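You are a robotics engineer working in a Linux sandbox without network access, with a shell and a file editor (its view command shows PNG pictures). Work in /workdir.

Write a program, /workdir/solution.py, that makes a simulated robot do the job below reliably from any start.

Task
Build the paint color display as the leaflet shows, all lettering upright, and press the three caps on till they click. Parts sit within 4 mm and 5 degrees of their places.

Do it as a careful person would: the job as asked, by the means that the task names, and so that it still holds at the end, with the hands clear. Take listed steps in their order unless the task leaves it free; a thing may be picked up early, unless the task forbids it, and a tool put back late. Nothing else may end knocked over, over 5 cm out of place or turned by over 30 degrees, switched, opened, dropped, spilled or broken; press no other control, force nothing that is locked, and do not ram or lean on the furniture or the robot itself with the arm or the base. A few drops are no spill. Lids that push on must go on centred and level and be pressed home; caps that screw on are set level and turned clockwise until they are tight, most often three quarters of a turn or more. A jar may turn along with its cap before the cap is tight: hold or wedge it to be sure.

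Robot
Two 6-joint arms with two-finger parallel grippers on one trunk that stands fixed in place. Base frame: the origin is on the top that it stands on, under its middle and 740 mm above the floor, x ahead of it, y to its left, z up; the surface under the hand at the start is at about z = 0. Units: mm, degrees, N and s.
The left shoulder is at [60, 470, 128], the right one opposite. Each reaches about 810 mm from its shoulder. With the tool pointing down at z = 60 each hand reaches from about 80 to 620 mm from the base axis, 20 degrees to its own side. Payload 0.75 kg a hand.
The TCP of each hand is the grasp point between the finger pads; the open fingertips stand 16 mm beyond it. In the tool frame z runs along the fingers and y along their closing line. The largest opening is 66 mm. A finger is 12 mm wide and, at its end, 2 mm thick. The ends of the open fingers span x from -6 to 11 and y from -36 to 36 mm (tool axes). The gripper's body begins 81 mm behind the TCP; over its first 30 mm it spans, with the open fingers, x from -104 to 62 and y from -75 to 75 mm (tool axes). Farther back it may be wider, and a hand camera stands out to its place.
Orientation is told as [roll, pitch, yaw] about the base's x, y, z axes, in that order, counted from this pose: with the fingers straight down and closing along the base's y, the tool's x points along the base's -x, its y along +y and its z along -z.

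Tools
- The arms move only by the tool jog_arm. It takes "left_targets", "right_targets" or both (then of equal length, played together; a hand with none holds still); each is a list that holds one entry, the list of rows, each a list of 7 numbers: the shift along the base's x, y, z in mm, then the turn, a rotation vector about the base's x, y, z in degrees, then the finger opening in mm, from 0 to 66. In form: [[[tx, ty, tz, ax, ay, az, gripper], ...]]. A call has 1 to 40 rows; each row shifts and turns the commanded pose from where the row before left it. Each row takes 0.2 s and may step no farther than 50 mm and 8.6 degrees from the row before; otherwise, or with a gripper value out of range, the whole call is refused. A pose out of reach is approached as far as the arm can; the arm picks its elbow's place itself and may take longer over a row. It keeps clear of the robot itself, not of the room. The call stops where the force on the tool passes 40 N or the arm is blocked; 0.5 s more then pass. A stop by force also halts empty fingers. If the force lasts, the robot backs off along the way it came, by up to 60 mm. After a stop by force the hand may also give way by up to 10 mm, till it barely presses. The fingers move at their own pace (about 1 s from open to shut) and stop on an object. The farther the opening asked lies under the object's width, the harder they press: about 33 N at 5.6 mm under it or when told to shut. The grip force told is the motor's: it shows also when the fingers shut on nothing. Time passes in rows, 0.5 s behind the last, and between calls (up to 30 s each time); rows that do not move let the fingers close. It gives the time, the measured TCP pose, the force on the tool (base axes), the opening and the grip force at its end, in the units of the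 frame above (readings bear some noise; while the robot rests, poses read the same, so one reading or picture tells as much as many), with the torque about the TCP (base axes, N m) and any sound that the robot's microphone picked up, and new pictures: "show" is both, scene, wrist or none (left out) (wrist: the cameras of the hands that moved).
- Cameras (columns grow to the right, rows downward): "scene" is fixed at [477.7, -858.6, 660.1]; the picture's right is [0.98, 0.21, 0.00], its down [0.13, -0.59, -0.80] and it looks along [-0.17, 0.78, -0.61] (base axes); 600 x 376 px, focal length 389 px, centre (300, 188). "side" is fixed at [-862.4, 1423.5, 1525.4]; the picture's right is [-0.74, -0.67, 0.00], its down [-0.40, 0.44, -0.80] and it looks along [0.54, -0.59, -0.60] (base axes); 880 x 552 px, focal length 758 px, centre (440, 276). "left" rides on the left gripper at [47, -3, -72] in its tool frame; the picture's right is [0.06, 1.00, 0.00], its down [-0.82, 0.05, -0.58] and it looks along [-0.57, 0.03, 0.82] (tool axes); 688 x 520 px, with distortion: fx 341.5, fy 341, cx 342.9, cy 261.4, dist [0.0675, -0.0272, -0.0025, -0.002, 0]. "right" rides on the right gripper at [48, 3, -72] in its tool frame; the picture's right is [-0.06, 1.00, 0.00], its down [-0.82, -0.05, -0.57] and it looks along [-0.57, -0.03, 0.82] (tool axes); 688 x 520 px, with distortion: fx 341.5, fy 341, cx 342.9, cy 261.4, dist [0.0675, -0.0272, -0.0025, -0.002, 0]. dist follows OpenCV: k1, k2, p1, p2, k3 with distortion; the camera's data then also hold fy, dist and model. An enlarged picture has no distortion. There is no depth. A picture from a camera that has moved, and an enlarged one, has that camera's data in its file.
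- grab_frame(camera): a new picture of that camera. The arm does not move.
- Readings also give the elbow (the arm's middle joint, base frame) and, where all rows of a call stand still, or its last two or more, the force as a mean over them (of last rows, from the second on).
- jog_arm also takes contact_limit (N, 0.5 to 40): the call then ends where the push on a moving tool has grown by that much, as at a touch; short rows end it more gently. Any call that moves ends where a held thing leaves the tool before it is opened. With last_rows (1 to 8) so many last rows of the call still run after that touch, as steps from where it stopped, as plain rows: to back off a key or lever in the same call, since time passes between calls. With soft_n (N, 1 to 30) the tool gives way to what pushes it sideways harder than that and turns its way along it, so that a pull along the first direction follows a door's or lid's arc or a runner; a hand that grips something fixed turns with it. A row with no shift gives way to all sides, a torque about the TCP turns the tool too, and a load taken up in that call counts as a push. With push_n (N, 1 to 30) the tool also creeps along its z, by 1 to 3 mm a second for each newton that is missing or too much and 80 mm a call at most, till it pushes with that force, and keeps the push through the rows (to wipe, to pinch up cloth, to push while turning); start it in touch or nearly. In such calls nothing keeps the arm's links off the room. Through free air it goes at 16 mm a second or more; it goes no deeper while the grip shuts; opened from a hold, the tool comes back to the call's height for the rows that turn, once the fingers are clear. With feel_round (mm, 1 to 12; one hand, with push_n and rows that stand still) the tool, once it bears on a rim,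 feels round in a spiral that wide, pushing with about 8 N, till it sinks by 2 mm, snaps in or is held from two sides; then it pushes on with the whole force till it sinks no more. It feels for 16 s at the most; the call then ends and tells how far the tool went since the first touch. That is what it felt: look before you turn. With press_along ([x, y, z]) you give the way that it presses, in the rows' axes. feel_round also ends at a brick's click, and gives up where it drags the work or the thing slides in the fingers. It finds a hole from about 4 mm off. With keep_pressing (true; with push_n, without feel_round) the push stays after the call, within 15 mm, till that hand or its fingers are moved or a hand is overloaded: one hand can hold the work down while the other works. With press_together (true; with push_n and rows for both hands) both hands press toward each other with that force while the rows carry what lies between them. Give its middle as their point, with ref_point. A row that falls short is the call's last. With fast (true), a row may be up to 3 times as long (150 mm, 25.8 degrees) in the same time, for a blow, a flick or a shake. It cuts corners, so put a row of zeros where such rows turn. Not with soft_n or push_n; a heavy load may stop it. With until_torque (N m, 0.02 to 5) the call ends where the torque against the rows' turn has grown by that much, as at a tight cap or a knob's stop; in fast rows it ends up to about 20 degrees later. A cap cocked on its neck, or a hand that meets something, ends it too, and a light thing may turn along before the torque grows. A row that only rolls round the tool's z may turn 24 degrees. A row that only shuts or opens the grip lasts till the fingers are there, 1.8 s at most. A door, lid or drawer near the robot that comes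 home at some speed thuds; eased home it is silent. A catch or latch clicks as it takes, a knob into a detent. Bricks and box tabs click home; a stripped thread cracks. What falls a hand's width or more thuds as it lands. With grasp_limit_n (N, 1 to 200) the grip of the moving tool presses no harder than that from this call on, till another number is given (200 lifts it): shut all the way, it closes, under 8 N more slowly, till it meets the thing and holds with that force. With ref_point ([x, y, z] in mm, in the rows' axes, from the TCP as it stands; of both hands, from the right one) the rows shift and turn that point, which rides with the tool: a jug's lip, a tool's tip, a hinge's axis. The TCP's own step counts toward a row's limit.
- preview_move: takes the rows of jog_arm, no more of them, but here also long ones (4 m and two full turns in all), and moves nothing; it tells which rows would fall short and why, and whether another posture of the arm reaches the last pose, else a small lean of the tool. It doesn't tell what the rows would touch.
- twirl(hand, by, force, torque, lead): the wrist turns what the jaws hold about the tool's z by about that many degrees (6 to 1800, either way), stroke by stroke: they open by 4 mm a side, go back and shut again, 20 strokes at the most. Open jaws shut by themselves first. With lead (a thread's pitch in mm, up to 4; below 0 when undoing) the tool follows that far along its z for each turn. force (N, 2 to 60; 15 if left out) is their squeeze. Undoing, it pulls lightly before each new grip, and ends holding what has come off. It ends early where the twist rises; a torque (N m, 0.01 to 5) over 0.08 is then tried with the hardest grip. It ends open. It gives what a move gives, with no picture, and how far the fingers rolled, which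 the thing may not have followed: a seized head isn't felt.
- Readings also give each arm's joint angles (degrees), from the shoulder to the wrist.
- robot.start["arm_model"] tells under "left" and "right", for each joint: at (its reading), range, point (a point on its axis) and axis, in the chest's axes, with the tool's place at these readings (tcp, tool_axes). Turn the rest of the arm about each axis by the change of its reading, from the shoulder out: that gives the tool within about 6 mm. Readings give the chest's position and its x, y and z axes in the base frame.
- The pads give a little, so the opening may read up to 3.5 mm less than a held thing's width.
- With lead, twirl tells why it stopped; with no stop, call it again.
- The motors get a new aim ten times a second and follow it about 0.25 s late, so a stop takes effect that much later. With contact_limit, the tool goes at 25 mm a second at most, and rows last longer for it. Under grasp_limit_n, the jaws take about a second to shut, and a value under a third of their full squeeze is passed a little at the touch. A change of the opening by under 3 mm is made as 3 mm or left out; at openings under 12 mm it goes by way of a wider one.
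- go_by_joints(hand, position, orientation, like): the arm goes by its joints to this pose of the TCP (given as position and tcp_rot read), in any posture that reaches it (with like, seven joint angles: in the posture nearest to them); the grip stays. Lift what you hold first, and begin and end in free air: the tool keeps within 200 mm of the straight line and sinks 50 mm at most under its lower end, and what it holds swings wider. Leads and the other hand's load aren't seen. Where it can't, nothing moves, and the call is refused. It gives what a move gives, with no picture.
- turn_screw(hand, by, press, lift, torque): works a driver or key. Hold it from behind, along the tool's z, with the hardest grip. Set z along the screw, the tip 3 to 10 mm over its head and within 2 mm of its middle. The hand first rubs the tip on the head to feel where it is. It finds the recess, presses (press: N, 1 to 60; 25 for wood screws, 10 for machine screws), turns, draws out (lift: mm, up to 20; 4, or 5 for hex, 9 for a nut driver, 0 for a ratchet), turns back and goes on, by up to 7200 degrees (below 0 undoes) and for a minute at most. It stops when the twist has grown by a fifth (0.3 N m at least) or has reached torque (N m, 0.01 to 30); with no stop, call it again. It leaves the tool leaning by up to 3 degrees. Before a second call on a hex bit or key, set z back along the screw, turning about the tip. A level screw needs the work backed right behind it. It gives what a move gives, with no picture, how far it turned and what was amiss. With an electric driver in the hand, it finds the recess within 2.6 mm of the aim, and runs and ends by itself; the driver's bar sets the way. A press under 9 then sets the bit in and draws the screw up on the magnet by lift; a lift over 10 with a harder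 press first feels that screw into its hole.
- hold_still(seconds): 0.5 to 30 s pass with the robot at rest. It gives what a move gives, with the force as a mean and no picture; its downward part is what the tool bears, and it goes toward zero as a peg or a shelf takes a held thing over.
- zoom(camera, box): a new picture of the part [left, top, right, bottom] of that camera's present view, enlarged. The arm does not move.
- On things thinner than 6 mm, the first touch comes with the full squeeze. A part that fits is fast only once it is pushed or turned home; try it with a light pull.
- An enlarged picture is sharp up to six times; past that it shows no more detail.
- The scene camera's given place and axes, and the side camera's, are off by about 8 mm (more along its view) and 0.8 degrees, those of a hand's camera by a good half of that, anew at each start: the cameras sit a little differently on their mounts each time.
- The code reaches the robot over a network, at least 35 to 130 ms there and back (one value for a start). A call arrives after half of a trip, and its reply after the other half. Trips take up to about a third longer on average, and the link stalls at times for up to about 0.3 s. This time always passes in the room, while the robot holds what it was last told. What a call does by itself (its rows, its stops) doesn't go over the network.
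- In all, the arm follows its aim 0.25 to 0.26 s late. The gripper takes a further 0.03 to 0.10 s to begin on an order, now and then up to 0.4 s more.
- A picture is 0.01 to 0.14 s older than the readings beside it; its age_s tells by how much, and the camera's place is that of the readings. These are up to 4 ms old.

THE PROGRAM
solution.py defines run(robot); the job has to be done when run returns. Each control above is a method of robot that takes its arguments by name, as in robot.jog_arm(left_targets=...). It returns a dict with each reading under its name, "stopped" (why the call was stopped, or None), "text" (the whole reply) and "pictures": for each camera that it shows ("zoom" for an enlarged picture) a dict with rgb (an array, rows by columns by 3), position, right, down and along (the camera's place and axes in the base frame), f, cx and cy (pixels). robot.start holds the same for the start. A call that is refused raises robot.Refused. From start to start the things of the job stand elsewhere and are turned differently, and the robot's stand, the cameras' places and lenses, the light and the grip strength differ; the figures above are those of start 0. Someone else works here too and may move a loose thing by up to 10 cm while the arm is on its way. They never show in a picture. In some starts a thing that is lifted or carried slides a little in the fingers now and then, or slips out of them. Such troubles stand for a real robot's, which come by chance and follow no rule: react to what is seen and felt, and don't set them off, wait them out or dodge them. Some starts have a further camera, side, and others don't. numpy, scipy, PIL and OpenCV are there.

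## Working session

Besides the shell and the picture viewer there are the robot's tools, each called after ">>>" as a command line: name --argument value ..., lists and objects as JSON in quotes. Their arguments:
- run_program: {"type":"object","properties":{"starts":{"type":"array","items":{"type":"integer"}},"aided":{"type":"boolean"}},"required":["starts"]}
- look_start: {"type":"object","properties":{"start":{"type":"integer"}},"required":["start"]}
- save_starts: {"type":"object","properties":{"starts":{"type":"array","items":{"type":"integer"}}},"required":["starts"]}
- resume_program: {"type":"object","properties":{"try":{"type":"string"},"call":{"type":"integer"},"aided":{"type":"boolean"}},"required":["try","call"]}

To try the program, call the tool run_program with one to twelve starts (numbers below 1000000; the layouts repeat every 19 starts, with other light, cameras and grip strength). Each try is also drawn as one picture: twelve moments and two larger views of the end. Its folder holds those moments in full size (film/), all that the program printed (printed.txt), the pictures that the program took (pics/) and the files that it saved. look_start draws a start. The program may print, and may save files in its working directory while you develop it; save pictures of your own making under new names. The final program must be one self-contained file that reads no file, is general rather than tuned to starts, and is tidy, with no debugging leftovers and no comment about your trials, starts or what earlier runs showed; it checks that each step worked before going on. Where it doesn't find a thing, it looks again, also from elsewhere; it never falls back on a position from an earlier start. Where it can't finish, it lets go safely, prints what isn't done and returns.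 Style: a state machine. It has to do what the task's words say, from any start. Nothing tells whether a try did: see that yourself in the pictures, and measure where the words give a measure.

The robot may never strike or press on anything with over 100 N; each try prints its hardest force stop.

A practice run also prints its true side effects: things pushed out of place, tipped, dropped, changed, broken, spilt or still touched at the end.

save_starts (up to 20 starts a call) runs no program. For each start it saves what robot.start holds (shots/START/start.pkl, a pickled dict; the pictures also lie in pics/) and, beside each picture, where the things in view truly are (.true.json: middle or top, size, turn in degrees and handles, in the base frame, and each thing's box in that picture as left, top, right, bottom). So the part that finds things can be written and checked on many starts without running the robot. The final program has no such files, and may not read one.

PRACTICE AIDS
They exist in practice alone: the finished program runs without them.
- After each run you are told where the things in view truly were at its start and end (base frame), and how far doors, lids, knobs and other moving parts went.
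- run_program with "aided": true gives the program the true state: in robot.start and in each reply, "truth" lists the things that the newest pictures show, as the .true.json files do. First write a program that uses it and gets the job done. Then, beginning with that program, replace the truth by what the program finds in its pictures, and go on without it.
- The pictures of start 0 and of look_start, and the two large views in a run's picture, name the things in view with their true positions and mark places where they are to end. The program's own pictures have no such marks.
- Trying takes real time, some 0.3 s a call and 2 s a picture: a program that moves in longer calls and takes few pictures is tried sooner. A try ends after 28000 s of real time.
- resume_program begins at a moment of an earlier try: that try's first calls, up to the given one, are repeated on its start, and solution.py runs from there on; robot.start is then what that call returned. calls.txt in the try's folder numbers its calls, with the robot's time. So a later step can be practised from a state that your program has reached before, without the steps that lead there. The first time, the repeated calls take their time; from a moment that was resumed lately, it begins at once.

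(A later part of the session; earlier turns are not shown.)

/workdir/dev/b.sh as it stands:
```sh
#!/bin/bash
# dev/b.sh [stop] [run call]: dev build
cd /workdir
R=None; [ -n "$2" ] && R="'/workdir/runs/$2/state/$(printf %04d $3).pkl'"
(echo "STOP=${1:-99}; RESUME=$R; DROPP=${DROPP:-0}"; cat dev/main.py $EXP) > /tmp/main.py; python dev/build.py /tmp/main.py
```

```bash
cd /workdir; cat dev/main.py; cat dev/build.py; cat dev/ov.py | head -40; cat dev/off.py | head -60
```

```text
def gd(h):
    if h is None: return ''
    g=h.grip; T=g.tool@PAD; z=T[:3,2]
    return f"{h.hand[0].upper()}{'E' if abs(g.tool[2,1])>.7 else ''}x{T[0,3]:.0f}p{np.degrees(np.arccos(min(1,abs(z[1] if abs(g.tool[2,1])>.7 else z[2])))):.0f}{'' if np.allclose(h.skew,np.eye(4)) else 'skew'}{'tight' if h.spare<SPARE else ''}"
def truth_line(job):
    b=job.belief; pl=[t for t in DEV['truth'] if t['name']=='display plinth']
    if not pl: return
    P=inv(pose(rot(Z*pl[0]['yaw']*DEG),pl[0]['centre'])); out=[]
    for t in DEV['truth']:
        p=apply(P,t['centre'])
        if t is not pl[0] and abs(p[0])<135 and abs(p[1])<50: out.append(f"{t['name'].split()[0]}{np.round(p).astype(int).tolist()}y{(t['yaw']-pl[0]['yaw']+90)%180-90:.0f}t{t.get('tilt',0)}".replace(' ',''))
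    say('TRUTH plinth',pl[0]['centre'],pl[0]['yaw'],*out)
def _state(name):
    f=getattr(Job,name)
    @functools.wraps(f)
    def g(self):
        flush_overlay(); n=sum(s.thing is not None for s in self.seats); p=self.plan
        if name=='choose' and n!=DEV.get('n_done'): truth_line(self); DEV['n_done']=n
        if n>=STOP and name=='choose': return None
        if name=='look_ahead': say('FOUND',[t.name for t in self.belief.things if not t.known],{t.name:round(v) for t,v in self.worker.eyes.fronts.items()},[t.name for t in self.worker.eyes.unread])
        if name not in('choose','enter','lower'): say('STATE',name,n,self.seat and self.seat.name,*[t.name+'?' for t in self.strays],*([p.thing.name,f'{p.cost:.1f}',gd(p.first),p.way,gd(p.second)] if name in('pick','hover','hand_over','set_down') else []),f'cpu {time.process_time():.0f}')
        if name not in('survey','choose','lower'): save_job(self)
        return f(self)
    setattr(Job,name,g)
for _n in [n for n,f in vars(Job).items() if callable(f) and n not in('run','__init__') and not n.startswith('_')]: _state(_n)
def run(robot):
    robot=Wrap(robot)
    try:
        if RESUME:
            job=load_job(RESUME,robot); DEV['calls']=int(RESUME[-8:-4])
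            for a,b in zip(job.seats,leaflet_steps()): a.__dict__.update({k:v for k,v in b.__dict__.items() if k not in('thing','posts')})
        else: job=Job(robot)
        experiment(job) if 'experiment' in globals() else job.run()
    except Exception:
        import traceback; print(traceback.format_exc())
    flush_overlay(); say('END',f"{time.time()-DEV['t0']:.0f}s wall"); print(' '*2500)
_sweep0=Arms.sweep
def _sweep(self,hand,corners,pace):
    held=[t for t in self.belief.things if t.parent==hand]
    rng=DEV.setdefault('rng',np.random.default_rng(int(os.getcwd().split('start')[1].split('_')[0])+DEV['calls']))
    if held and DROPP and not getattr(held[0],'dropped',0) and self.belief.tool(hand)[2,3]<(150 if held[0].kind!='post' else 230) and rng.uniform()<DROPP:
        held[0].dropped=1; a=self.belief.joints[hand]; far=apart(forward(hand,a),forward(hand,corners[0]))[0]
        _sweep0(self,hand,[a+min(1,rng.uniform(2,55)/(far+1))*(corners[0]-a)],pace)
        say('DROP',held[0].name,np.round(self.belief.where(held[0])[:3,3])); self.set_grip(hand,50.); self.robot.hold_still(seconds=1); self.set_grip(hand,0.)
        self.aim[hand],self.anchored[hand]=self.belief.joints[hand],False; raise Setback('test drop')
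    _sweep0(self,hand,corners,pace)
Arms.sweep=_sweep
_disc0=Eyes.discover
def _disc(self,scan,thing):
    r=_disc0(self,scan,thing)
    if r and thing.tumbled:
        T=self.belief.where(thing); t=min(DEV['truth'],key=lambda t:np.linalg.norm(t['centre']-T[:3,3]),default=None)
        say('REFOUND',thing.name,np.round(T[:3,3]),f"t{np.degrees(np.arccos(np.clip(T[2,2],-1,1))):.0f}",'nearest',t and (t['name'],t['centre'],t.get('tilt')))
    return r
Eyes.discover=_disc
"""python dev/build.py [main.py]: concatenates src into solution.py; with an argument, adds the dev hooks and that file"""
import glob,sys
text='\n\n'.join(open(f).read().rstrip('\n')+'\n' for f in sorted(glob.glob('/workdir/src/[0-9]*.py')))
if len(sys.argv)>1:
    text+='\n\n'+open('/workdir/dev/hooks.py').read()
    if sys.argv[1]!='-': text+='\n\n'+open(sys.argv[1]).read()
else: text=''.join(l for l in text.splitlines(True) if not l.lstrip().startswith('say('))
compile(text,'solution.py','exec'); open('/workdir/solution.py','w').write(text); print(text.count('\n'),'lines')
"""python dev/ov.py run n1 n2 ...: montage of overlays"""
exec(open('/workdir/dev/lib.py').read())
ims=[np.array(Image.open(f'/workdir/runs/{sys.argv[1]}/ov/{int(n):04d}.jpg')) for n in sys.argv[2:]]
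montage(ims,cols=min(len(ims),2 if len(ims)<5 else 3),rot180=False,maxw=1500)
"""offline access to a saved job state: job=state('025_start31',159)"""
exec(open('/workdir/dev/lib.py').read())
import os
def say(*a): print(*a)
_h=open('/workdir/dev/hooks.py').read(); exec(_h[_h.index('CLASSES='):])
_m=open('/workdir/dev/main.py').read(); exec(_m[:_m.index('def truth_line')])
class Fake:
    start={}
    class Refused(Exception): pass
def state(run,n=None):
    Frame.tumbled=False
    fs=sorted(glob.glob(f'/workdir/runs/{run}/state/*.pkl')); fs=[f for f in fs if n is None or int(f[-8:-4])<=n]
    print('state',fs[-1][-8:]); job=load_job(fs[-1],Fake)
    for a,b in zip(job.seats,leaflet_steps()): a.__dict__.update({k:v for k,v in b.__dict__.items() if k not in('thing','posts')})
    return job
def nearest(b,hand,q=None,opening=None):
    q=b.joints[hand] if q is None else q; opening=b.opening[hand] if opening is None else opening
    up,fo,to=b.true_links(hand,q)[:3]; parts=dict(upper=UPPER_BOX.at(up),fore=FORE_BOX.at(fo),palm=PALM.at(to),fingers=finger_boxes(opening).at(to))
    for t in b.things:
        if t.parent==hand: parts['load']=t.shape.boxes.at(to@t.local)
    obs={t.name+str(k):t.shape.boxes.at(b.where(t)) for k,t in enumerate(b.things) if t.known and t.parent!=hand}; obs.update(mast=MAST,feet=ARM_FEET,room=TABLE,wall=wall(b),other=b.arm_boxes(OTHER[hand]).grown(4))
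    r=[(round(p.gap(o),1),pn,on) for pn,p in parts.items() for on,o in obs.items()]+[(round(p.gap(parts['upper']),1),pn,'upper') for pn,p in parts.items() if pn in('palm','fingers','load')]
    return [(float(a),x,y) for a,x,y in sorted(r)[:3]]
```

View /workdir/runs/049_start532014/film.png

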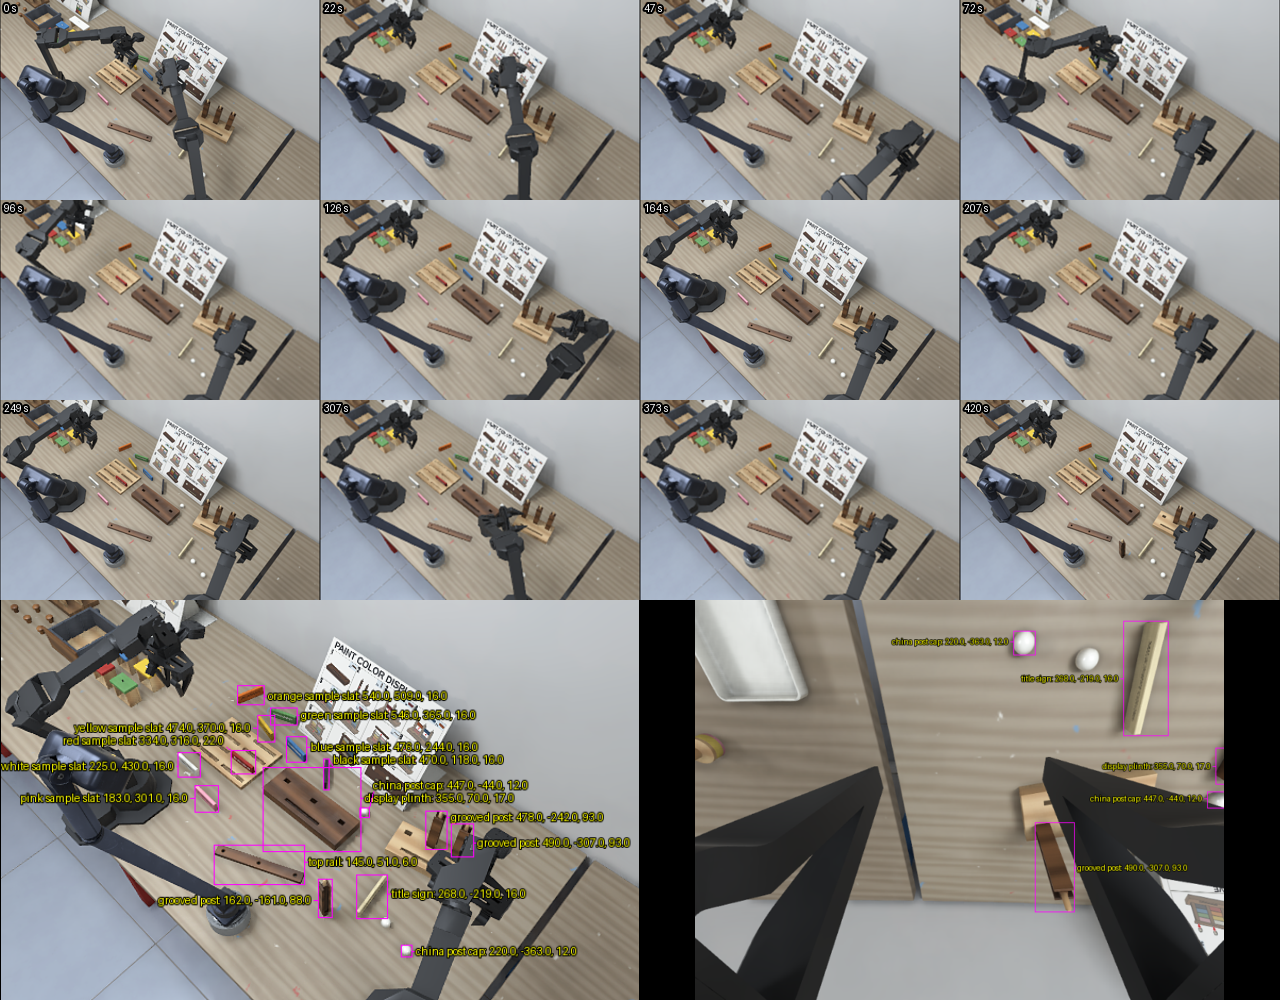

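```bash
cd /workdir; cat dev/hooks.py | head -90; bash dev/b.sh 7
```

```text
# ======== development hooks (never in the final program)
import pickle,time,os,json,sys
np.set_printoptions(precision=2,suppress=True,linewidth=200)
KEEP=True
DEV=dict(n=0,truth=[],calls=0,t0=time.time(),pending=None,time=0)
def say(*a): print(f"[{DEV['calls']} {DEV['time']:.0f}s]",*a,flush=True)
class Wrap:
    def __init__(s,r): s._r=r; s.start=r.start; s.Refused=r.Refused; DEV['truth']=r.start.get('truth') or []
    def __getattr__(s,n):
        f=getattr(s._r,n)
        def g(**k):
            DEV['calls']+=1; r=f(**k); DEV['time']=r.get('time_s',DEV['time'])
            if r.get('truth'): DEV['truth']=r['truth']
            for key in r:
                if 'sound' in key or 'heard' in key: say('SOUND',key,r[key])
            if r.get('stopped'): say('STOPPED',r['stopped'])
            return r
        return g
def flush_overlay():
    p=DEV['pending']
    if not p: return
    if p.get('raw') and KEEP:
        os.makedirs('raw',exist_ok=True); v=p['view']; pickle.dump((v.camera,v.f,v.centre,cv2.imencode('.jpg',v.rgb,[1,97])[1],p['raw']),open(f"raw/{p['n']:04d}.pkl",'wb'))
    DEV['pending']=None; im=np.clip(p['view'].rgb*1.25,0,255).astype(np.uint8); txt=[]
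    for name,px,m,ok,t in p['fits']:
        for u,k in zip(px,m): cv2.circle(im,tuple(np.round(u).astype(int)),1,((0,255,0) if ok else (0,200,255)) if k>.4 else (255,0,0),-1)
        txt.append(t)
    if p['view'].camera in HANDS: im=np.ascontiguousarray(im[::-1,::-1])
    cv2.putText(im,f"{p['n']} {p['view'].camera}",(4,16),0,.6,(255,0,255),2)
    os.makedirs('ov',exist_ok=True); cv2.imwrite(f"ov/{p['n']:04d}.jpg",im[...,::-1],[1,88])
    say(f"  pic{p['n']} {p['view'].camera} f{p['view'].f:.0f}",' '.join(txt))
_scan0=Eyes._scan
def _scan(self,view):
    flush_overlay(); DEV['pending']=dict(view=view,n=DEV['calls'],fits=[]); return _scan0(self,view)
Eyes._scan=_scan
def note_fit(f,ok):
    p=DEV['pending']
    if p and f.view is p['view'] and hasattr(f,'match') and len(f.match)==len(f.pixels):
        d=untwist(inv(f.expected)@f.pose)
        if p['view'].f>400: p.setdefault('raw',[]).append((f.thing.name,f.thing.kind,f.pose,f.support,ok,(f.screens.centre,f.screens.axes,f.screens.half)))
        p['fits'].append((f.thing.name,f.pixels,f.match,ok,f"{'' if ok else '!'}{f.thing.name}:{f.support:.2f}/{f.surprise:.1f}"+(f"/{np.linalg.norm(d[:3]):.1f}mm" if f.thing.kind!='fingers' else '')))
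_acc0=Fit.accept
def _acc(f): note_fit(f,True); _acc0(f)
Fit.accept=_acc
_run0=Fit.run
def _run(f,start=None):
    DEV.setdefault('last',f); return _run0(f,start)
Fit.run=_run
_track0=Eyes.track
def _track(self,scan,thing,*a,**k):
    DEV.pop('last',None); r=_track0(self,scan,thing,*a,**k)
    if r is False: note_fit(DEV['last'],False)
    return r
Eyes.track=_track
def dump_belief(b,name):
    d=dict(P=b.P,error=b.error,joints=b.joints,opening=b.opening,mount=b.mount,
        frames={k:{n:f.local for n,f in getattr(b,k).items()} for k in('base','camera','fingers')},
        things=[(t.name,t.kind,t.known,t.parent if t.parent is None or t.parent in HANDS else b.things.index(t.parent),t.local) for t in b.things])
    pickle.dump(d,open(name,'wb'))
def save_job(job):
    """pickles the job's whole state for a resume at this call"""
    sk=job.worker; os.makedirs('state',exist_ok=True); sh={id(v):k for k,v in SHAPES.items()}
    class P(pickle.Pickler):
        def persistent_id(s,o):
            if o is job.robot: return 'robot'
            if id(o) in sh: return 'shape:'+sh[id(o)]
            if o is sk.eyes.frames: return 'frames'
            if o is sk.arms.reading: return 'reading'
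            if isinstance(o,type) and o.__name__ in CLASSES: return 'class:'+o.__name__
    def flat(o): return o
    d=dict(job=job,frames={c:dict(f=v.f,centre=v.centre,size=v.size,valid=np.packbits(v.valid)) for c,v in sk.eyes.frames.items()})
    P(open(f"state/{DEV['calls']:04d}.pkl",'wb')).dump(d)
CLASSES={'Job','Worker','Belief','Frame','Arms','Eyes','Seat','Plan','Hold','Grip','Boxes','Fitting'}
def load_job(path,robot):
    frames={}
    class U(pickle.Unpickler):
        def persistent_load(s,k):
            return robot if k=='robot' else frames if k=='frames' else robot.start if k=='reading' else SHAPES[k[6:]] if k.startswith('shape') else globals()[k[6:]]
    d=U(open(path,'rb')).load()
    for c,v in d['frames'].items():
        w=View.__new__(View); w.camera,w.f,w.centre,w.size=c,v['f'],v['centre'],v['size']; w.valid=np.unpackbits(v['valid'])[:w.size.prod()].reshape(w.size[::-1])>0; frames[c]=w
    return d['job']
MOVES=[]
_play0=Arms._play
def _play(self,hand,aims,**o):
    e=dict(call=DEV['calls']+1,hand=hand,aim0=self.aim[hand].copy(),aims=np.array(aims),q0=self.belief.joints[hand].copy(),way=self.way[hand].copy(),opt=o,anch=self.anchored[hand],why=sys._getframe(1).f_code.co_name+'<'+sys._getframe(2).f_code.co_name,trim=self.trim[hand].copy(),grip=self.grip[hand])
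    try: _play0(self,hand,aims,**o)
    finally:
        e.update(q1=self.belief.joints[hand].copy(),force=self.reading.get(hand+'_force'),torque=self.reading.get(hand+'_wrist_torque'),raw=self.reading.get(hand+'_joint angles'),width=self.belief.opening[hand])
        with open('moves.pkl','ab') as f: pickle.dump(e,f)
2803 lines
```

>>> run_program --starts '[532014,494012]' --aided true

```text
start 532014: the program ran to its end; ended at 1039 s after 524 calls; force stops 0; side effects: none; picture: runs/050_start532014/film.png
truly, at the start (base frame, mm): display plinth middle [355.0, 70.0, 17.0], turned -90.0 degrees; title sign middle [268.0, -219.0, 16.0], turned -173.0 degrees; top rail middle [145.0, 51.0, 6.0], turned -68.0 degrees; grooved post middle [466.0, -177.0, 93.0], turned -79.0 degrees; grooved post middle [478.0, -242.0, 93.0], turned -79.0 degrees; grooved post middle [490.0, -307.0, 93.0], turned -79.0 degrees; red sample slat middle [334.0, 316.0, 22.0], turned -90.0 degrees; orange sample slat middle [540.0, 509.0, 16.0], turned 165.0 degrees; yellow sample slat middle [474.0, 370.0, 16.0], turned 75.0 degrees; white sample slat middle [225.0, 430.0, 16.0], turned -92.0 degrees; black sample slat middle [470.0, 118.0, 16.0], turned 40.0 degrees; blue sample slat middle [476.0, 244.0, 16.0], turned -99.0 degrees; green sample slat middle [546.0, 365.0, 16.0], turned 108.0 degrees; pink sample slat middle [183.0, 301.0, 16.0], turned 86.0 degrees; china post cap middle [447.0, -44.0, 12.0], turned 118.0 degrees; china post cap middle [220.0, -363.0, 12.0], turned 40.0 degrees
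truly, at the end (base frame, mm): display plinth middle [363.0, 72.0, 17.0], turned -93.0 degrees; title sign middle [268.0, -219.0, 16.0], turned -173.0 degrees; top rail middle [145.0, 51.0, 6.0], turned -68.0 degrees; grooved post middle [372.0, -29.0, 99.0], turned -93.0 degrees; grooved post middle [377.0, 71.0, 99.0], turned -93.0 degrees; grooved post middle [382.0, 171.0, 99.0], turned -93.0 degrees; red sample slat middle [379.0, 120.0, 82.0], turned 87.0 degrees; orange sample slat middle [540.0, 509.0, 16.0], turned 165.0 degrees; yellow sample slat middle [474.0, 370.0, 16.0], turned 75.0 degrees; white sample slat middle [225.0, 430.0, 16.0], turned -92.0 degrees; black sample slat middle [470.0, 118.0, 16.0], turned 40.0 degrees; blue sample slat middle [476.0, 244.0, 16.0], turned -99.0 degrees; green sample slat middle [546.0, 365.0, 16.0], turned 108.0 degrees; pink sample slat middle [380.0, 120.0, 50.0], turned -93.0 degrees; china post cap middle [447.0, -44.0, 12.0], turned 118.0 degrees; china post cap middle [220.0, -363.0, 12.0], turned 40.0 degrees

start 494012: the program ran to its end; ended at 801 s after 411 calls; force stops 0; side effects: none; picture: runs/050_start494012/film.png
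truly, at the start (base frame, mm): display plinth middle [413.0, -84.0, 17.0], turned 88.0 degrees; title sign middle [277.0, -97.0, 28.0], turned 162.0 degrees; top rail middle [268.0, -132.0, 6.0], turned 90.0 degrees; grooved post middle [320.0, -309.0, 93.0], turned -90.0 degrees; grooved post middle [320.0, -375.0, 93.0], turned -90.0 degrees; grooved post middle [320.0, -441.0, 93.0], turned -90.0 degrees; red sample slat middle [240.0, 190.0, 16.0], turned 72.0 degrees; orange sample slat middle [135.0, 304.0, 16.0], turned 175.0 degrees; yellow sample slat middle [452.0, 91.0, 5.0], turned 13.0 degrees; white sample slat middle [292.0, 274.0, 22.0], turned -90.0 degrees; black sample slat middle [139.0, 159.0, 16.0], turned 96.0 degrees; blue sample slat middle [489.0, 363.0, 16.0], turned -30.0 degrees; green sample slat middle [253.0, 55.0, 16.0], turned 137.0 degrees; pink sample slat middle [552.0, 231.0, 16.0], turned 76.0 degrees; china post cap middle [129.0, -13.0, 12.0], turned -100.0 degrees; china post cap middle [518.0, -428.0, 12.0], turned -20.0 degrees
truly, at the end (base frame, mm): display plinth middle [413.0, -84.0, 17.0], turned 88.0 degrees; title sign middle [277.0, -97.0, 28.0], turned 162.0 degrees; top rail middle [268.0, -132.0, 6.0], turned 90.0 degrees; grooved post middle [395.0, -183.0, 99.0], turned 88.0 degrees; grooved post middle [399.0, -83.0, 99.0], turned 88.0 degrees; grooved post middle [402.0, 17.0, 99.0], turned -92.0 degrees; red sample slat middle [397.0, -132.0, 50.0], turned 88.0 degrees; orange sample slat middle [397.0, -132.0, 82.0], turned 87.0 degrees; yellow sample slat middle [452.0, 91.0, 5.0], turned 13.0 degrees; white sample slat middle [292.0, 274.0, 22.0], turned -90.0 degrees; black sample slat middle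 [400.0, -33.0, 50.0], turned 88.0 degrees; blue sample slat middle [401.0, -34.0, 82.0], turned -92.0 degrees; green sample slat middle [253.0, 55.0, 16.0], turned 137.0 degrees; pink sample slat middle [552.0, 231.0, 16.0], turned 76.0 degrees; china post cap middle [129.0, -13.0, 12.0], turned -100.0 degrees; china post cap middle [518.0, -428.0, 12.0], turned -20.0 degrees
```

```bash
cd /workdir; grep -v '^ *$' runs/050_start532014/printed.txt | grep -E 'STATE|in hand|CHECK|REFOUND|FOUND|TRUTH|Trace|Error|STOPPED|^[a-z]' | cut -c1-170
```

```text
[0 0s] STATE survey 0 post cpu 0
[85 109s] FOUND [] {'plinth': 162, 'holder': 181} ['white', 'pink', 'red']
[85 109s] STATE look_ahead 0 post cpu 19
[85 109s] TRUTH plinth [355.0, 70.0, 17.0] -90.0
[85 109s] STATE pick 0 post post 1.2 Rx0p60 seat  cpu 23
[95 135s] STATE hover 0 post post 0.1 Rx1p60 seat  cpu 24
[107 159s] in hand [-2.22 -0.06 -2.05] [-0.11  0.29 -0.03]
[119 174s] STATE check 0 post cpu 26
[120 174s] CHECK [ 0.08  0.21  0.61  0.16 -0.07  0.57]
[120 174s] TRUTH plinth [355.0, 70.0, 17.0] -90.0 grooved[-100,14,82]y0t0
[120 174s] STATE pick 1 post post 0.5 Rx0p30 seat  cpu 27
[130 193s] STATE hover 1 post post 0.2 Rx1p30 seat  cpu 28
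[143 236s] in hand [-1.73 -0.04 -0.22] [-0.01  0.61 -0.27]
[156 250s] STATE check 1 post cpu 37
[157 250s] CHECK [ 0.14 -0.23  1.08 -0.11 -0.38  0.38]
[157 250s] TRUTH plinth [355.0, 70.0, 17.0] -90.0 grooved[0,14,82]y0t0 grooved[-100,14,82]y0t0
[157 250s] STATE pick 2 post post 0.1 Rx0p15 seat  cpu 37
[168 268s] STATE hover 2 post post 0.0 Rx1p15 seat  cpu 37
[180 300s] in hand [-0.49 -0.33  0.45] [-0.32  0.21 -0.17]
[195 317s] STATE check 2 post cpu 43
[196 317s] CHECK [ 0.11  0.13  0.58 -0.34  0.03 -0.06]
[196 317s] TRUTH plinth [355.0, 70.0, 17.0] -90.0 grooved[100,14,82]y0t0 grooved[0,14,82]y0t0 grooved[-100,14,82]y0t0
[196 317s] STATE pick 3 red red 1.5 Lx10p12 seat  cpu 44
[206 333s] STATE pick 3 red red 1.6 Lx10p12 seat  cpu 48
[225 375s] STATE hover 3 red red 1.3 Lx10p12 seat  cpu 50
[236 405s] in hand [ 0.5  -0.04  0.49] [-0.12 -0.41 -0.18]
[251 427s] STATE check 3 red cpu 53
the red is not in its place
[278 481s] STATE recover 3 red cpu 60
[282 481s] STATE search 3 red cpu 60
[296 511s] REFOUND red [336. 317.  21.] t1 nearest ('red sample slat', [334.0, 316.0, 22.0], 0)
[303 528s] REFOUND red [337. 316.  17.] t1 nearest ('red sample slat', [334.0, 316.0, 22.0], 0)
[353 605s] REFOUND red [336. 315.  23.] t2 nearest ('red sample slat', [334.0, 316.0, 22.0], 0)
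[356 612s] STATE pick 3 red red 1.5 Lx-10p12 seat  cpu 82
[366 631s] STATE hover 3 red red 1.1 Lx-9p11 seat  cpu 83
[376 656s] in hand [-0.55 -0.06  3.86] [ 0.15 -2.33  0.22]
[386 674s] STATE check 3 red cpu 85
[390 684s] CHECK [ 0.01 -0.11 32.48 -0.1  -0.12  0.04]
the red is not home yet
[390 684s] STATE press 3 red cpu 87
[401 718s] STATE check 3 red cpu 87
[405 754s] CHECK [ 0.01 -0.12 32.24 -1.71  0.1   0.01]
the red is not home yet
[405 754s] STATE press 3 red cpu 113
[415 783s] STATE check 3 red cpu 114
[418 794s] CHECK [ 0.01 -0.15 32.26 -0.74  0.16  0.01]
the red is not home yet
[418 794s] STATE pick 3 red red 3.8 Lx20p48 table Lx-10p12 cpu 119
the fingers missed the red
[442 858s] STATE recover 3 red cpu 123
[443 861s] STATE pick 3 red red 4.9 Lx20p48 table Lx-10p12 cpu 127
the fingers missed the red
[464 908s] STATE recover 3 red cpu 131
[465 912s] STATE pick 3 red red 5.4 Lx20p60 air REx-15p15 cpu 136
the red is not where it was
[479 946s] STATE recover 3 red cpu 139
[479 946s] STATE search 3 red cpu 139
[483 954s] REFOUND red [371. 110.  82.] t2 nearest ('red sample slat', [369.0, 120.0, 82.0], 0)
[483 954s] STATE pick 3 red red 2.8 LEx0p0skew seat  cpu 146
the fingers missed the red
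[503 991s] STATE recover 3 red cpu 147
[504 994s] STATE pick 3 red red 2.9 LEx0p0skew seat  cpu 150
the fingers missed the red
[519 1024s] STATE recover 3 red cpu 151
[520 1027s] STATE let_go 3 red cpu 151
[520 1027s] STATE finish 3 red cpu 151
[524 1039s] STATE report 3 red cpu 151
not done: red, black, orange, blue, yellow, green, white, pink, rail, cap, cap, cap, sign
```

```bash
cd /workdir; grep -v '^ *$' runs/050_start532014/printed.txt | head -75 | cut -c1-330
```

```text
[0 0s] STATE survey 0 post cpu 0
[10 17s]   pic9 right f342 right:0.86/1.5 leaflet:0.95/0.2/6.0mm
[11 17s]   pic10 right f1064 sign:0.73/1.9/21.5mm
[12 17s]   pic11 right f2051 cap:0.52/0.4/1.5mm
[15 23s]   pic12 right f2095 cap:0.48/1.0/8.0mm
[16 23s]   pic15 right f342 right:0.96/0.3 leaflet:0.58/0.5/2.4mm sign:0.76/2.2/5.6mm !cap:0.05/0.0/0.1mm cap:0.69/0.6/13.7mm plinth:0.65/1.4/20.4mm
[19 29s]   pic16 right f2115 cap:0.52/0.0/0.7mm
[20 29s]   pic19 right f342 right:0.93/0.3 plinth:0.58/2.4/7.8mm !sign:0.42/0.3/0.9mm !cap:0.10/0.7/1.0mm sign:0.84/1.8/15.2mm !cap:0.10/0.7/1.0mm rail:0.87/0.1/3.6mm
[21 29s]   pic20 right f2052 pink:0.70/0.5/2.6mm
[24 37s]   pic21 right f2117 cap:0.70/0.4/0.9mm
[27 41s]   pic24 right f342 right:0.97/0.2 !leaflet:0.46/0.7/2.3mm sign:0.71/3.3/9.7mm cap:0.56/2.0/4.4mm cap:0.55/1.5/1.6mm !leaflet:0.41/0.2/0.3mm holder:0.69/3.1/15.0mm
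[30 46s]   pic27 right f342 right:0.97/0.1 holder:0.81/3.3/6.0mm post:0.62/3.1/1.7mm post:0.84/2.0/1.3mm post:0.69/1.6/0.9mm sign:0.79/0.8/0.4mm cap:0.65/1.2/1.1mm cap:0.79/0.4/0.2mm rail:0.69/0.8/0.7mm
[31 46s]   pic30 right f342 right:0.99/0.1 sign:0.75/2.1/4.2mm !cap:0.13/1.0/1.2mm !cap:0.09/0.4/0.2mm cap:0.74/0.6/7.6mm cap:0.64/0.3/7.9mm
[34 51s]   pic31 right f1661 blue:0.51/1.6/2.8mm
[37 55s]   pic34 right f342 right:0.97/0.2 holder:0.84/4.2/7.4mm sign:0.60/1.4/0.8mm !blue:0.24/0.4/1.2mm !blue:0.24/0.4/1.2mm
[42 66s]   pic37 right f342 right:0.94/0.2 plinth:0.78/2.2/4.1mm holder:0.72/2.1/1.7mm !post:0.45/1.0/0.4mm post:0.81/1.1/0.3mm post:0.58/0.7/0.3mm !blue:0.10/0.2/0.3mm cap:0.55/1.3/0.9mm post:0.49/0.7/0.3mm !blue:0.09/0.6/2.0mm
[43 66s]   pic42 left f342 left:0.94/1.7 plinth:0.72/2.7/36.4mm !leaflet:0.19/0.3/0.3mm !sign:0.37/1.9/2.3mm !pink:0.34/1.6/3.7mm cap:0.63/1.6/1.5mm leaflet:0.86/0.5/15.1mm rail:0.52/2.0/1.5mm !sign:0.28/2.3/2.4mm pink:0.75/0.4/3.7mm
[44 66s]   pic43 left f1901 black:0.82/1.3/8.6mm
[47 71s]   pic44 left f1425 
[48 71s]   pic47 left f342 left:0.94/0.7 plinth:0.62/4.3/7.7mm leaflet:0.73/0.4/0.2mm black:0.59/1.1/1.0mm
[49 71s]   pic48 left f1551 red:0.73/0.8/3.3mm
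[52 77s]   pic49 left f1958 blue:0.88/1.0/3.4mm
[55 84s]   pic52 left f342 left:0.90/0.2 plinth:0.61/2.5/7.6mm holder:0.72/1.4/1.3mm !post:0.47/0.7/0.2mm !post:0.31/0.9/0.4mm !sign:0.47/1.7/1.3mm red:0.57/1.5/3.3mm pink:0.60/1.3/0.4mm !cap:0.27/0.3/0.3mm !cap:0.20/0.2/0.2mm rail:0.56/0.7/0.2mm !post:0.47/0.7/0.2mm !post:0.31/0.9/0.4mm sign:0.62/0.2/2.9mm cap:0.59/0.2/6.2mm !c
[56 84s]   pic55 left f342 left:0.88/0.3 plinth:0.61/0.7/1.7mm leaflet:0.72/0.4/0.3mm red:0.59/0.7/0.3mm black:0.63/4.0/5.7mm blue:0.87/1.6/1.1mm pink:0.81/1.0/0.4mm rail:0.59/1.9/1.4mm tray:0.82/0.6/12.8mm
[57 84s]   pic56 left f2070 yellow:0.80/0.9/3.8mm
[58 84s]   pic57 left f1819 
[61 89s]   pic58 left f1817 
[62 89s]   pic61 left f342 left:0.89/0.3 plinth:0.75/0.7/1.2mm tray:0.87/0.9/0.3mm leaflet:0.60/0.2/0.2mm red:0.71/0.9/0.3mm !black:0.48/0.8/0.3mm blue:0.87/1.3/0.4mm yellow:0.74/1.6/1.0mm pink:0.58/4.6/4.0mm black:0.50/0.7/0.2mm
[63 89s]   pic62 left f1721 red:0.88/0.8/5.3mm
[64 89s]   pic63 left f1679 orange:0.92/0.7/3.9mm
[65 89s]   pic64 left f2051 green:0.91/0.8/0.6mm
[66 89s]   pic65 left f1553 white:0.79/0.4/2.0mm
[69 95s]   pic66 left f1520 
[70 95s]   pic69 left f342 left:0.96/0.2 plinth:0.79/0.4/0.9mm tray:0.85/1.5/0.8mm red:0.80/0.4/0.2mm orange:0.78/1.8/1.6mm white:0.93/0.8/1.1mm pink:0.52/0.6/0.3mm
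[71 95s]   pic70 left f1745 
[74 100s]   pic71 left f1658 
[75 100s]   pic74 left f342 left:0.97/0.1 plinth:0.64/1.0/1.5mm tray:0.89/1.4/1.0mm red:0.65/0.7/0.1mm orange:0.80/0.7/0.5mm yellow:0.72/2.1/1.4mm green:0.61/0.6/0.1mm
[78 105s]   pic75 left f1357 
[81 109s]   pic78 left f342 left:0.97/0.1 plinth:0.81/0.3/0.3mm tray:0.93/1.0/0.3mm leaflet:0.50/0.2/0.1mm black:0.68/1.8/1.2mm orange:0.52/1.2/0.3mm blue:0.86/0.8/0.3mm yellow:0.77/1.1/0.2mm green:0.83/1.0/0.1mm
[82 109s]   pic81 scene f516 plinth:0.84/1.1/17.1mm tray:0.88/0.6/0.8mm holder:0.85/0.1/0.2mm leaflet:0.93/0.4/0.4mm post:0.70/0.5/0.2mm post:0.74/0.3/0.5mm post:0.84/0.3/0.2mm sign:0.62/0.5/1.8mm red:0.54/0.4/0.1mm black:0.83/0.4/0.1mm orange:0.64/0.4/0.3mm blue:0.69/0.3/0.1mm yellow:0.86/0.3/0.1mm green:0.60/0.2/0.0mm !cap:0.3
[83 109s]   pic82 scene f3099 
[84 109s]   pic83 side f746 plinth:0.84/1.1/10.9mm tray:0.87/0.7/0.4mm holder:0.80/0.7/0.6mm leaflet:0.78/1.0/0.8mm post:0.56/0.7/0.2mm post:0.63/1.3/0.5mm post:0.53/1.7/0.6mm sign:0.66/0.6/0.3mm red:0.75/0.8/0.5mm black:0.80/0.6/0.3mm orange:0.71/1.4/1.3mm blue:0.86/0.4/0.1mm yellow:0.81/0.3/0.0mm green:0.79/0.8/0.4mm white:0.8
[85 109s]   pic84 side f4479 
[85 109s]   pic85 side f4469 orange:0.89/0.9/2.1mm
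[85 109s] FOUND [] {'plinth': 162, 'holder': 181} ['white', 'pink', 'red']
[85 109s] STATE look_ahead 0 post cpu 19
[85 109s] TRUTH plinth [355.0, 70.0, 17.0] -90.0
[85 109s] STATE pick 0 post post 1.2 Rx0p60 seat  cpu 23
[89 122s]   pic88 right f342 right:0.99/0.2 plinth:0.64/1.3/4.5mm holder:0.80/3.5/2.1mm leaflet:0.93/0.1/0.0mm post:0.78/1.8/0.4mm post:0.72/0.6/0.1mm sign:0.79/2.4/1.0mm rail:0.82/0.9/0.4mm post:0.72/0.3/0.0mm
[95 135s]   pic89 right f625 post:0.73/1.0/0.1mm
[95 135s] STATE hover 0 post post 0.1 Rx1p60 seat  cpu 24
[102 152s]   pic99 scene f2943 plinth:0.53/3.8/3.3mm post:0.82/2.6/6.3mm
[103 152s]   pic102 left f440 plinth:0.76/1.6/2.8mm post:0.65/1.4/1.7mm
[106 159s]   pic103 left f1410 plinth:0.68/1.7/0.2mm post:0.58/1.3/0.1mm
[107 159s]   pic106 left f385 plinth:0.62/2.6/2.7mm post:0.62/2.8/1.0mm
[107 159s] in hand [-2.22 -0.06 -2.05] [-0.11  0.29 -0.03]
[107 159s]   pic107 left f1263 plinth:0.54/1.9/0.1mm post:0.67/1.0/0.1mm
[110 162s]   pic109 left f415 plinth:0.65/0.8/0.1mm post:0.64/0.6/0.2mm
[112 164s] aligned 0.39 h 10.1 sd [0.35 0.22 0.29]
[114 166s]   pic110 left f1485 plinth:0.48/1.3/0.1mm post:0.67/1.4/0.1mm
[115 166s]   pic114 left f433 plinth:0.67/1.9/0.4mm post:0.63/0.8/0.2mm
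[115 166s] seen: depth 6.9 [-0.64 -0.66 -6.94 -0.44 -0.66 -6.85]
[115 166s]   pic115 left f1514 !plinth:0.37/1.3/0.1mm post:0.59/0.4/0.0mm
[116 168s] down: height 0.6 release 0.0
[119 174s] STATE check 0 post cpu 26
[120 174s] among 0 [0.96 0.94 0.58]
[120 174s] among 5 [0.96 0.94 0.58]
[120 174s] among 10 [0.95 0.98 0.53]
[120 174s] among 15 [0.95 0.96 0.42]
[120 174s] among 20 [0.92 1.   0.33]
[120 174s] among 25 [0.89 0.99 0.29]
[120 174s] CHECK [ 0.08  0.21  0.61  0.16 -0.07  0.57]
[120 174s]   pic120 left f412 plinth:0.64/0.7/0.2mm post:0.58/0.7/0.7mm
[120 174s] TRUTH plinth [355.0, 70.0, 17.0] -90.0 grooved[-100,14,82]y0t0
[120 174s] STATE pick 1 post post 0.5 Rx0p30 seat  cpu 27
```

```bash
cd /workdir; grep -v '^ *$' runs/050_start532014/printed.txt | awk -F'[[ ]' '$2>=196 && $2<=256' | cut -c1-300; python dev/ov.py 050_start532014 20 48 62 55 61 69
```

```text
[196 317s] among 0 [0.97 0.94 0.7 ]
[196 317s] among 5 [0.96 0.96 0.69]
[196 317s] among 10 [0.93 0.96 0.54]
[196 317s] among 15 [0.92 0.96 0.52]
[196 317s] among 20 [0.93 0.96 0.46]
[196 317s] among 25 [0.91 0.97 0.39]
[196 317s] CHECK [ 0.11  0.13  0.58 -0.34  0.03 -0.06]
[196 317s]   pic196 left f380 plinth:0.88/0.4/0.2mm post:0.56/0.6/0.1mm post:0.70/0.6/0.6mm
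[196 317s] TRUTH plinth [355.0, 70.0, 17.0] -90.0 grooved[100,14,82]y0t0 grooved[0,14,82]y0t0 grooved[-100,14,82]y0t0
[196 317s] STATE pick 3 red red 1.5 Lx10p12 seat  cpu 44
[200 327s]   pic199 left f342 left:0.96/0.1 tray:0.82/0.9/0.9mm red:0.77/2.1/0.3mm white:0.62/0.2/0.1mm !pink:0.41/0.7/0.2mm !pink:0.41/0.7/0.2mm
[201 327s]   pic200 left f508 
[204 333s]   pic201 left f600 red:0.72/0.4/0.1mm
[205 333s]   pic204 left f342 left:0.87/0.1 plinth:0.81/0.7/0.7mm tray:0.70/2.0/0.8mm red:0.75/2.1/0.7mm !yellow:0.46/0.3/0.1mm white:0.51/0.6/0.1mm pink:0.67/2.3/0.9mm rail:0.73/0.3/0.1mm !yellow:0.43/0.6/0.1mm
[206 333s]   pic205 left f1161 red:0.86/1.1/9.8mm
[206 333s]   pic206 left f1367 red:0.89/0.3/0.2mm
[206 333s] STATE pick 3 red red 1.6 Lx10p12 seat  cpu 48
[211 346s]   pic210 left f342 left:0.97/0.1 tray:0.75/0.6/0.8mm !red:0.41/1.6/1.0mm pink:0.52/1.0/0.4mm rail:0.72/1.8/1.3mm !red:0.33/1.4/1.1mm
[214 354s]   pic211 left f604 !red:0.57/0.8/1.5mm
[215 354s]   pic214 left f342 !left:0.64/0.2 !tray:0.31/0.1/0.1mm red:0.86/0.4/0.8mm white:0.48/1.0/1.0mm pink:0.59/0.8/0.4mm !tray:0.38/0.1/0.0mm rail:0.60/0.8/0.5mm red:0.86/0.3/0.2mm
[218 362s]   pic215 left f1040 red:0.62/0.6/0.3mm
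[219 362s]   pic218 left f342 left:0.97/0.1 tray:0.75/0.4/0.5mm !red:0.27/0.6/0.4mm pink:0.49/0.3/0.2mm rail:0.73/1.1/0.9mm !red:0.24/0.6/0.3mm
[225 375s]   pic219 left f600 !red:0.55/0.5/1.3mm
[225 375s] STATE hover 3 red red 1.3 Lx10p12 seat  cpu 50
[233 394s]   pic229 scene f3083 plinth:0.88/1.4/0.2mm post:0.80/1.0/0.3mm post:0.79/0.6/0.1mm red:0.65/0.5/0.7mm
[236 405s]   pic233 right f658 post:0.63/1.6/2.4mm post:0.76/2.2/0.8mm red:0.81/1.9/0.8mm
[236 405s] in hand [ 0.5  -0.04  0.49] [-0.12 -0.41 -0.18]
[236 405s]   pic236 right f753 post:0.75/1.4/1.9mm post:0.66/2.7/0.6mm red:0.61/0.5/0.1mm
[245 414s] aligned 0.57 h 11.6 sd [0.4  0.39 0.39]
[247 416s]   pic239 right f892 post:0.78/0.8/0.2mm post:0.66/1.1/0.1mm red:0.55/0.3/0.1mm
[247 416s] seen: depth 5.8 [ 0.21 -0.69 -5.29  0.12 -0.68 -6.24]
[247 416s]   pic247 right f957 post:0.86/1.8/0.5mm post:0.64/1.6/0.1mm red:0.55/0.7/0.3mm
[248 422s] down: height 58.6 release 58.66666666666667
[251 427s] STATE check 3 red cpu 53
[256 444s]   pic252 right f970 plinth:0.89/0.8/0.7mm post:0.73/0.5/0.1mm post:0.63/1.3/0.5mm
```

View /tmp/m.png

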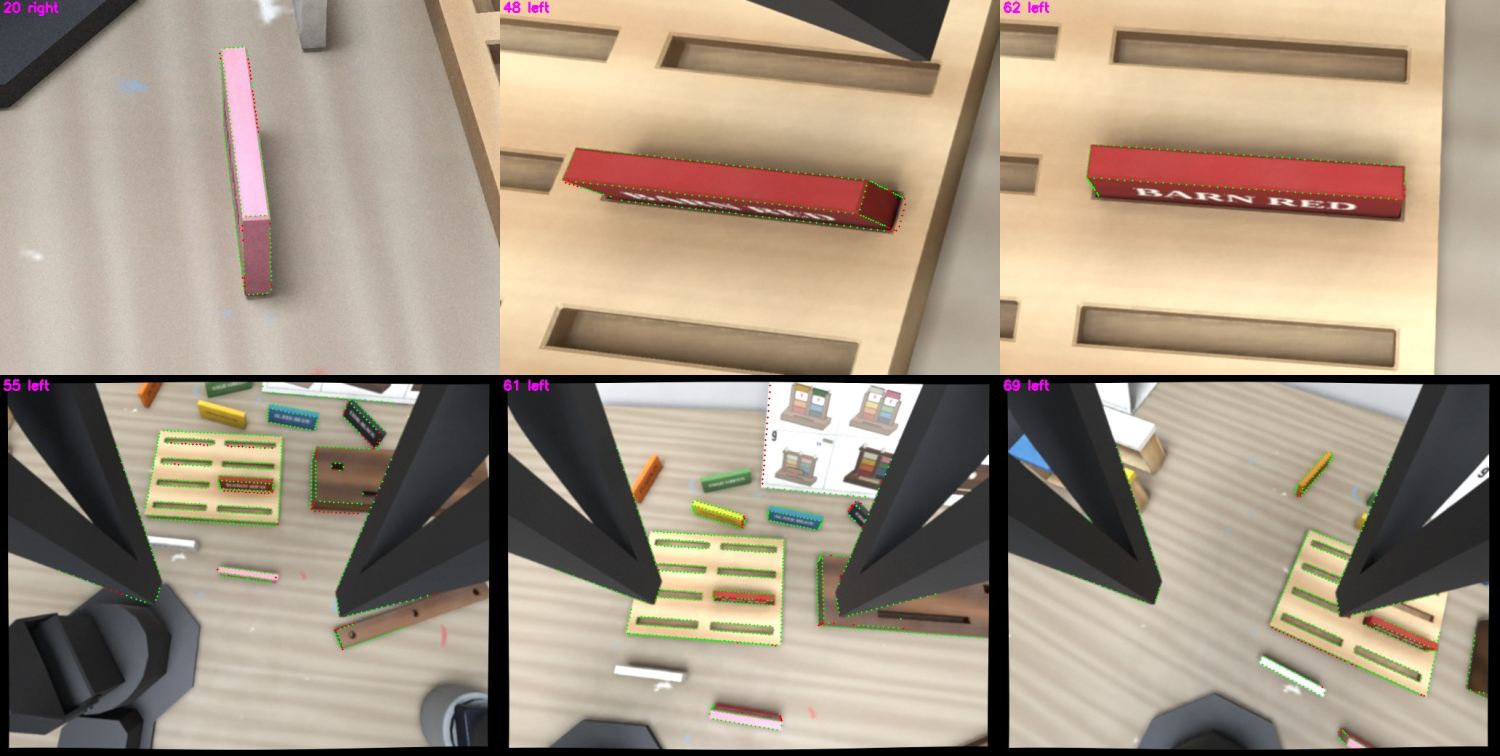

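```bash
cd /workdir; python dev/ov.py 050_start532014 204 205 206 210 211 215
```

```text
(no output)
```

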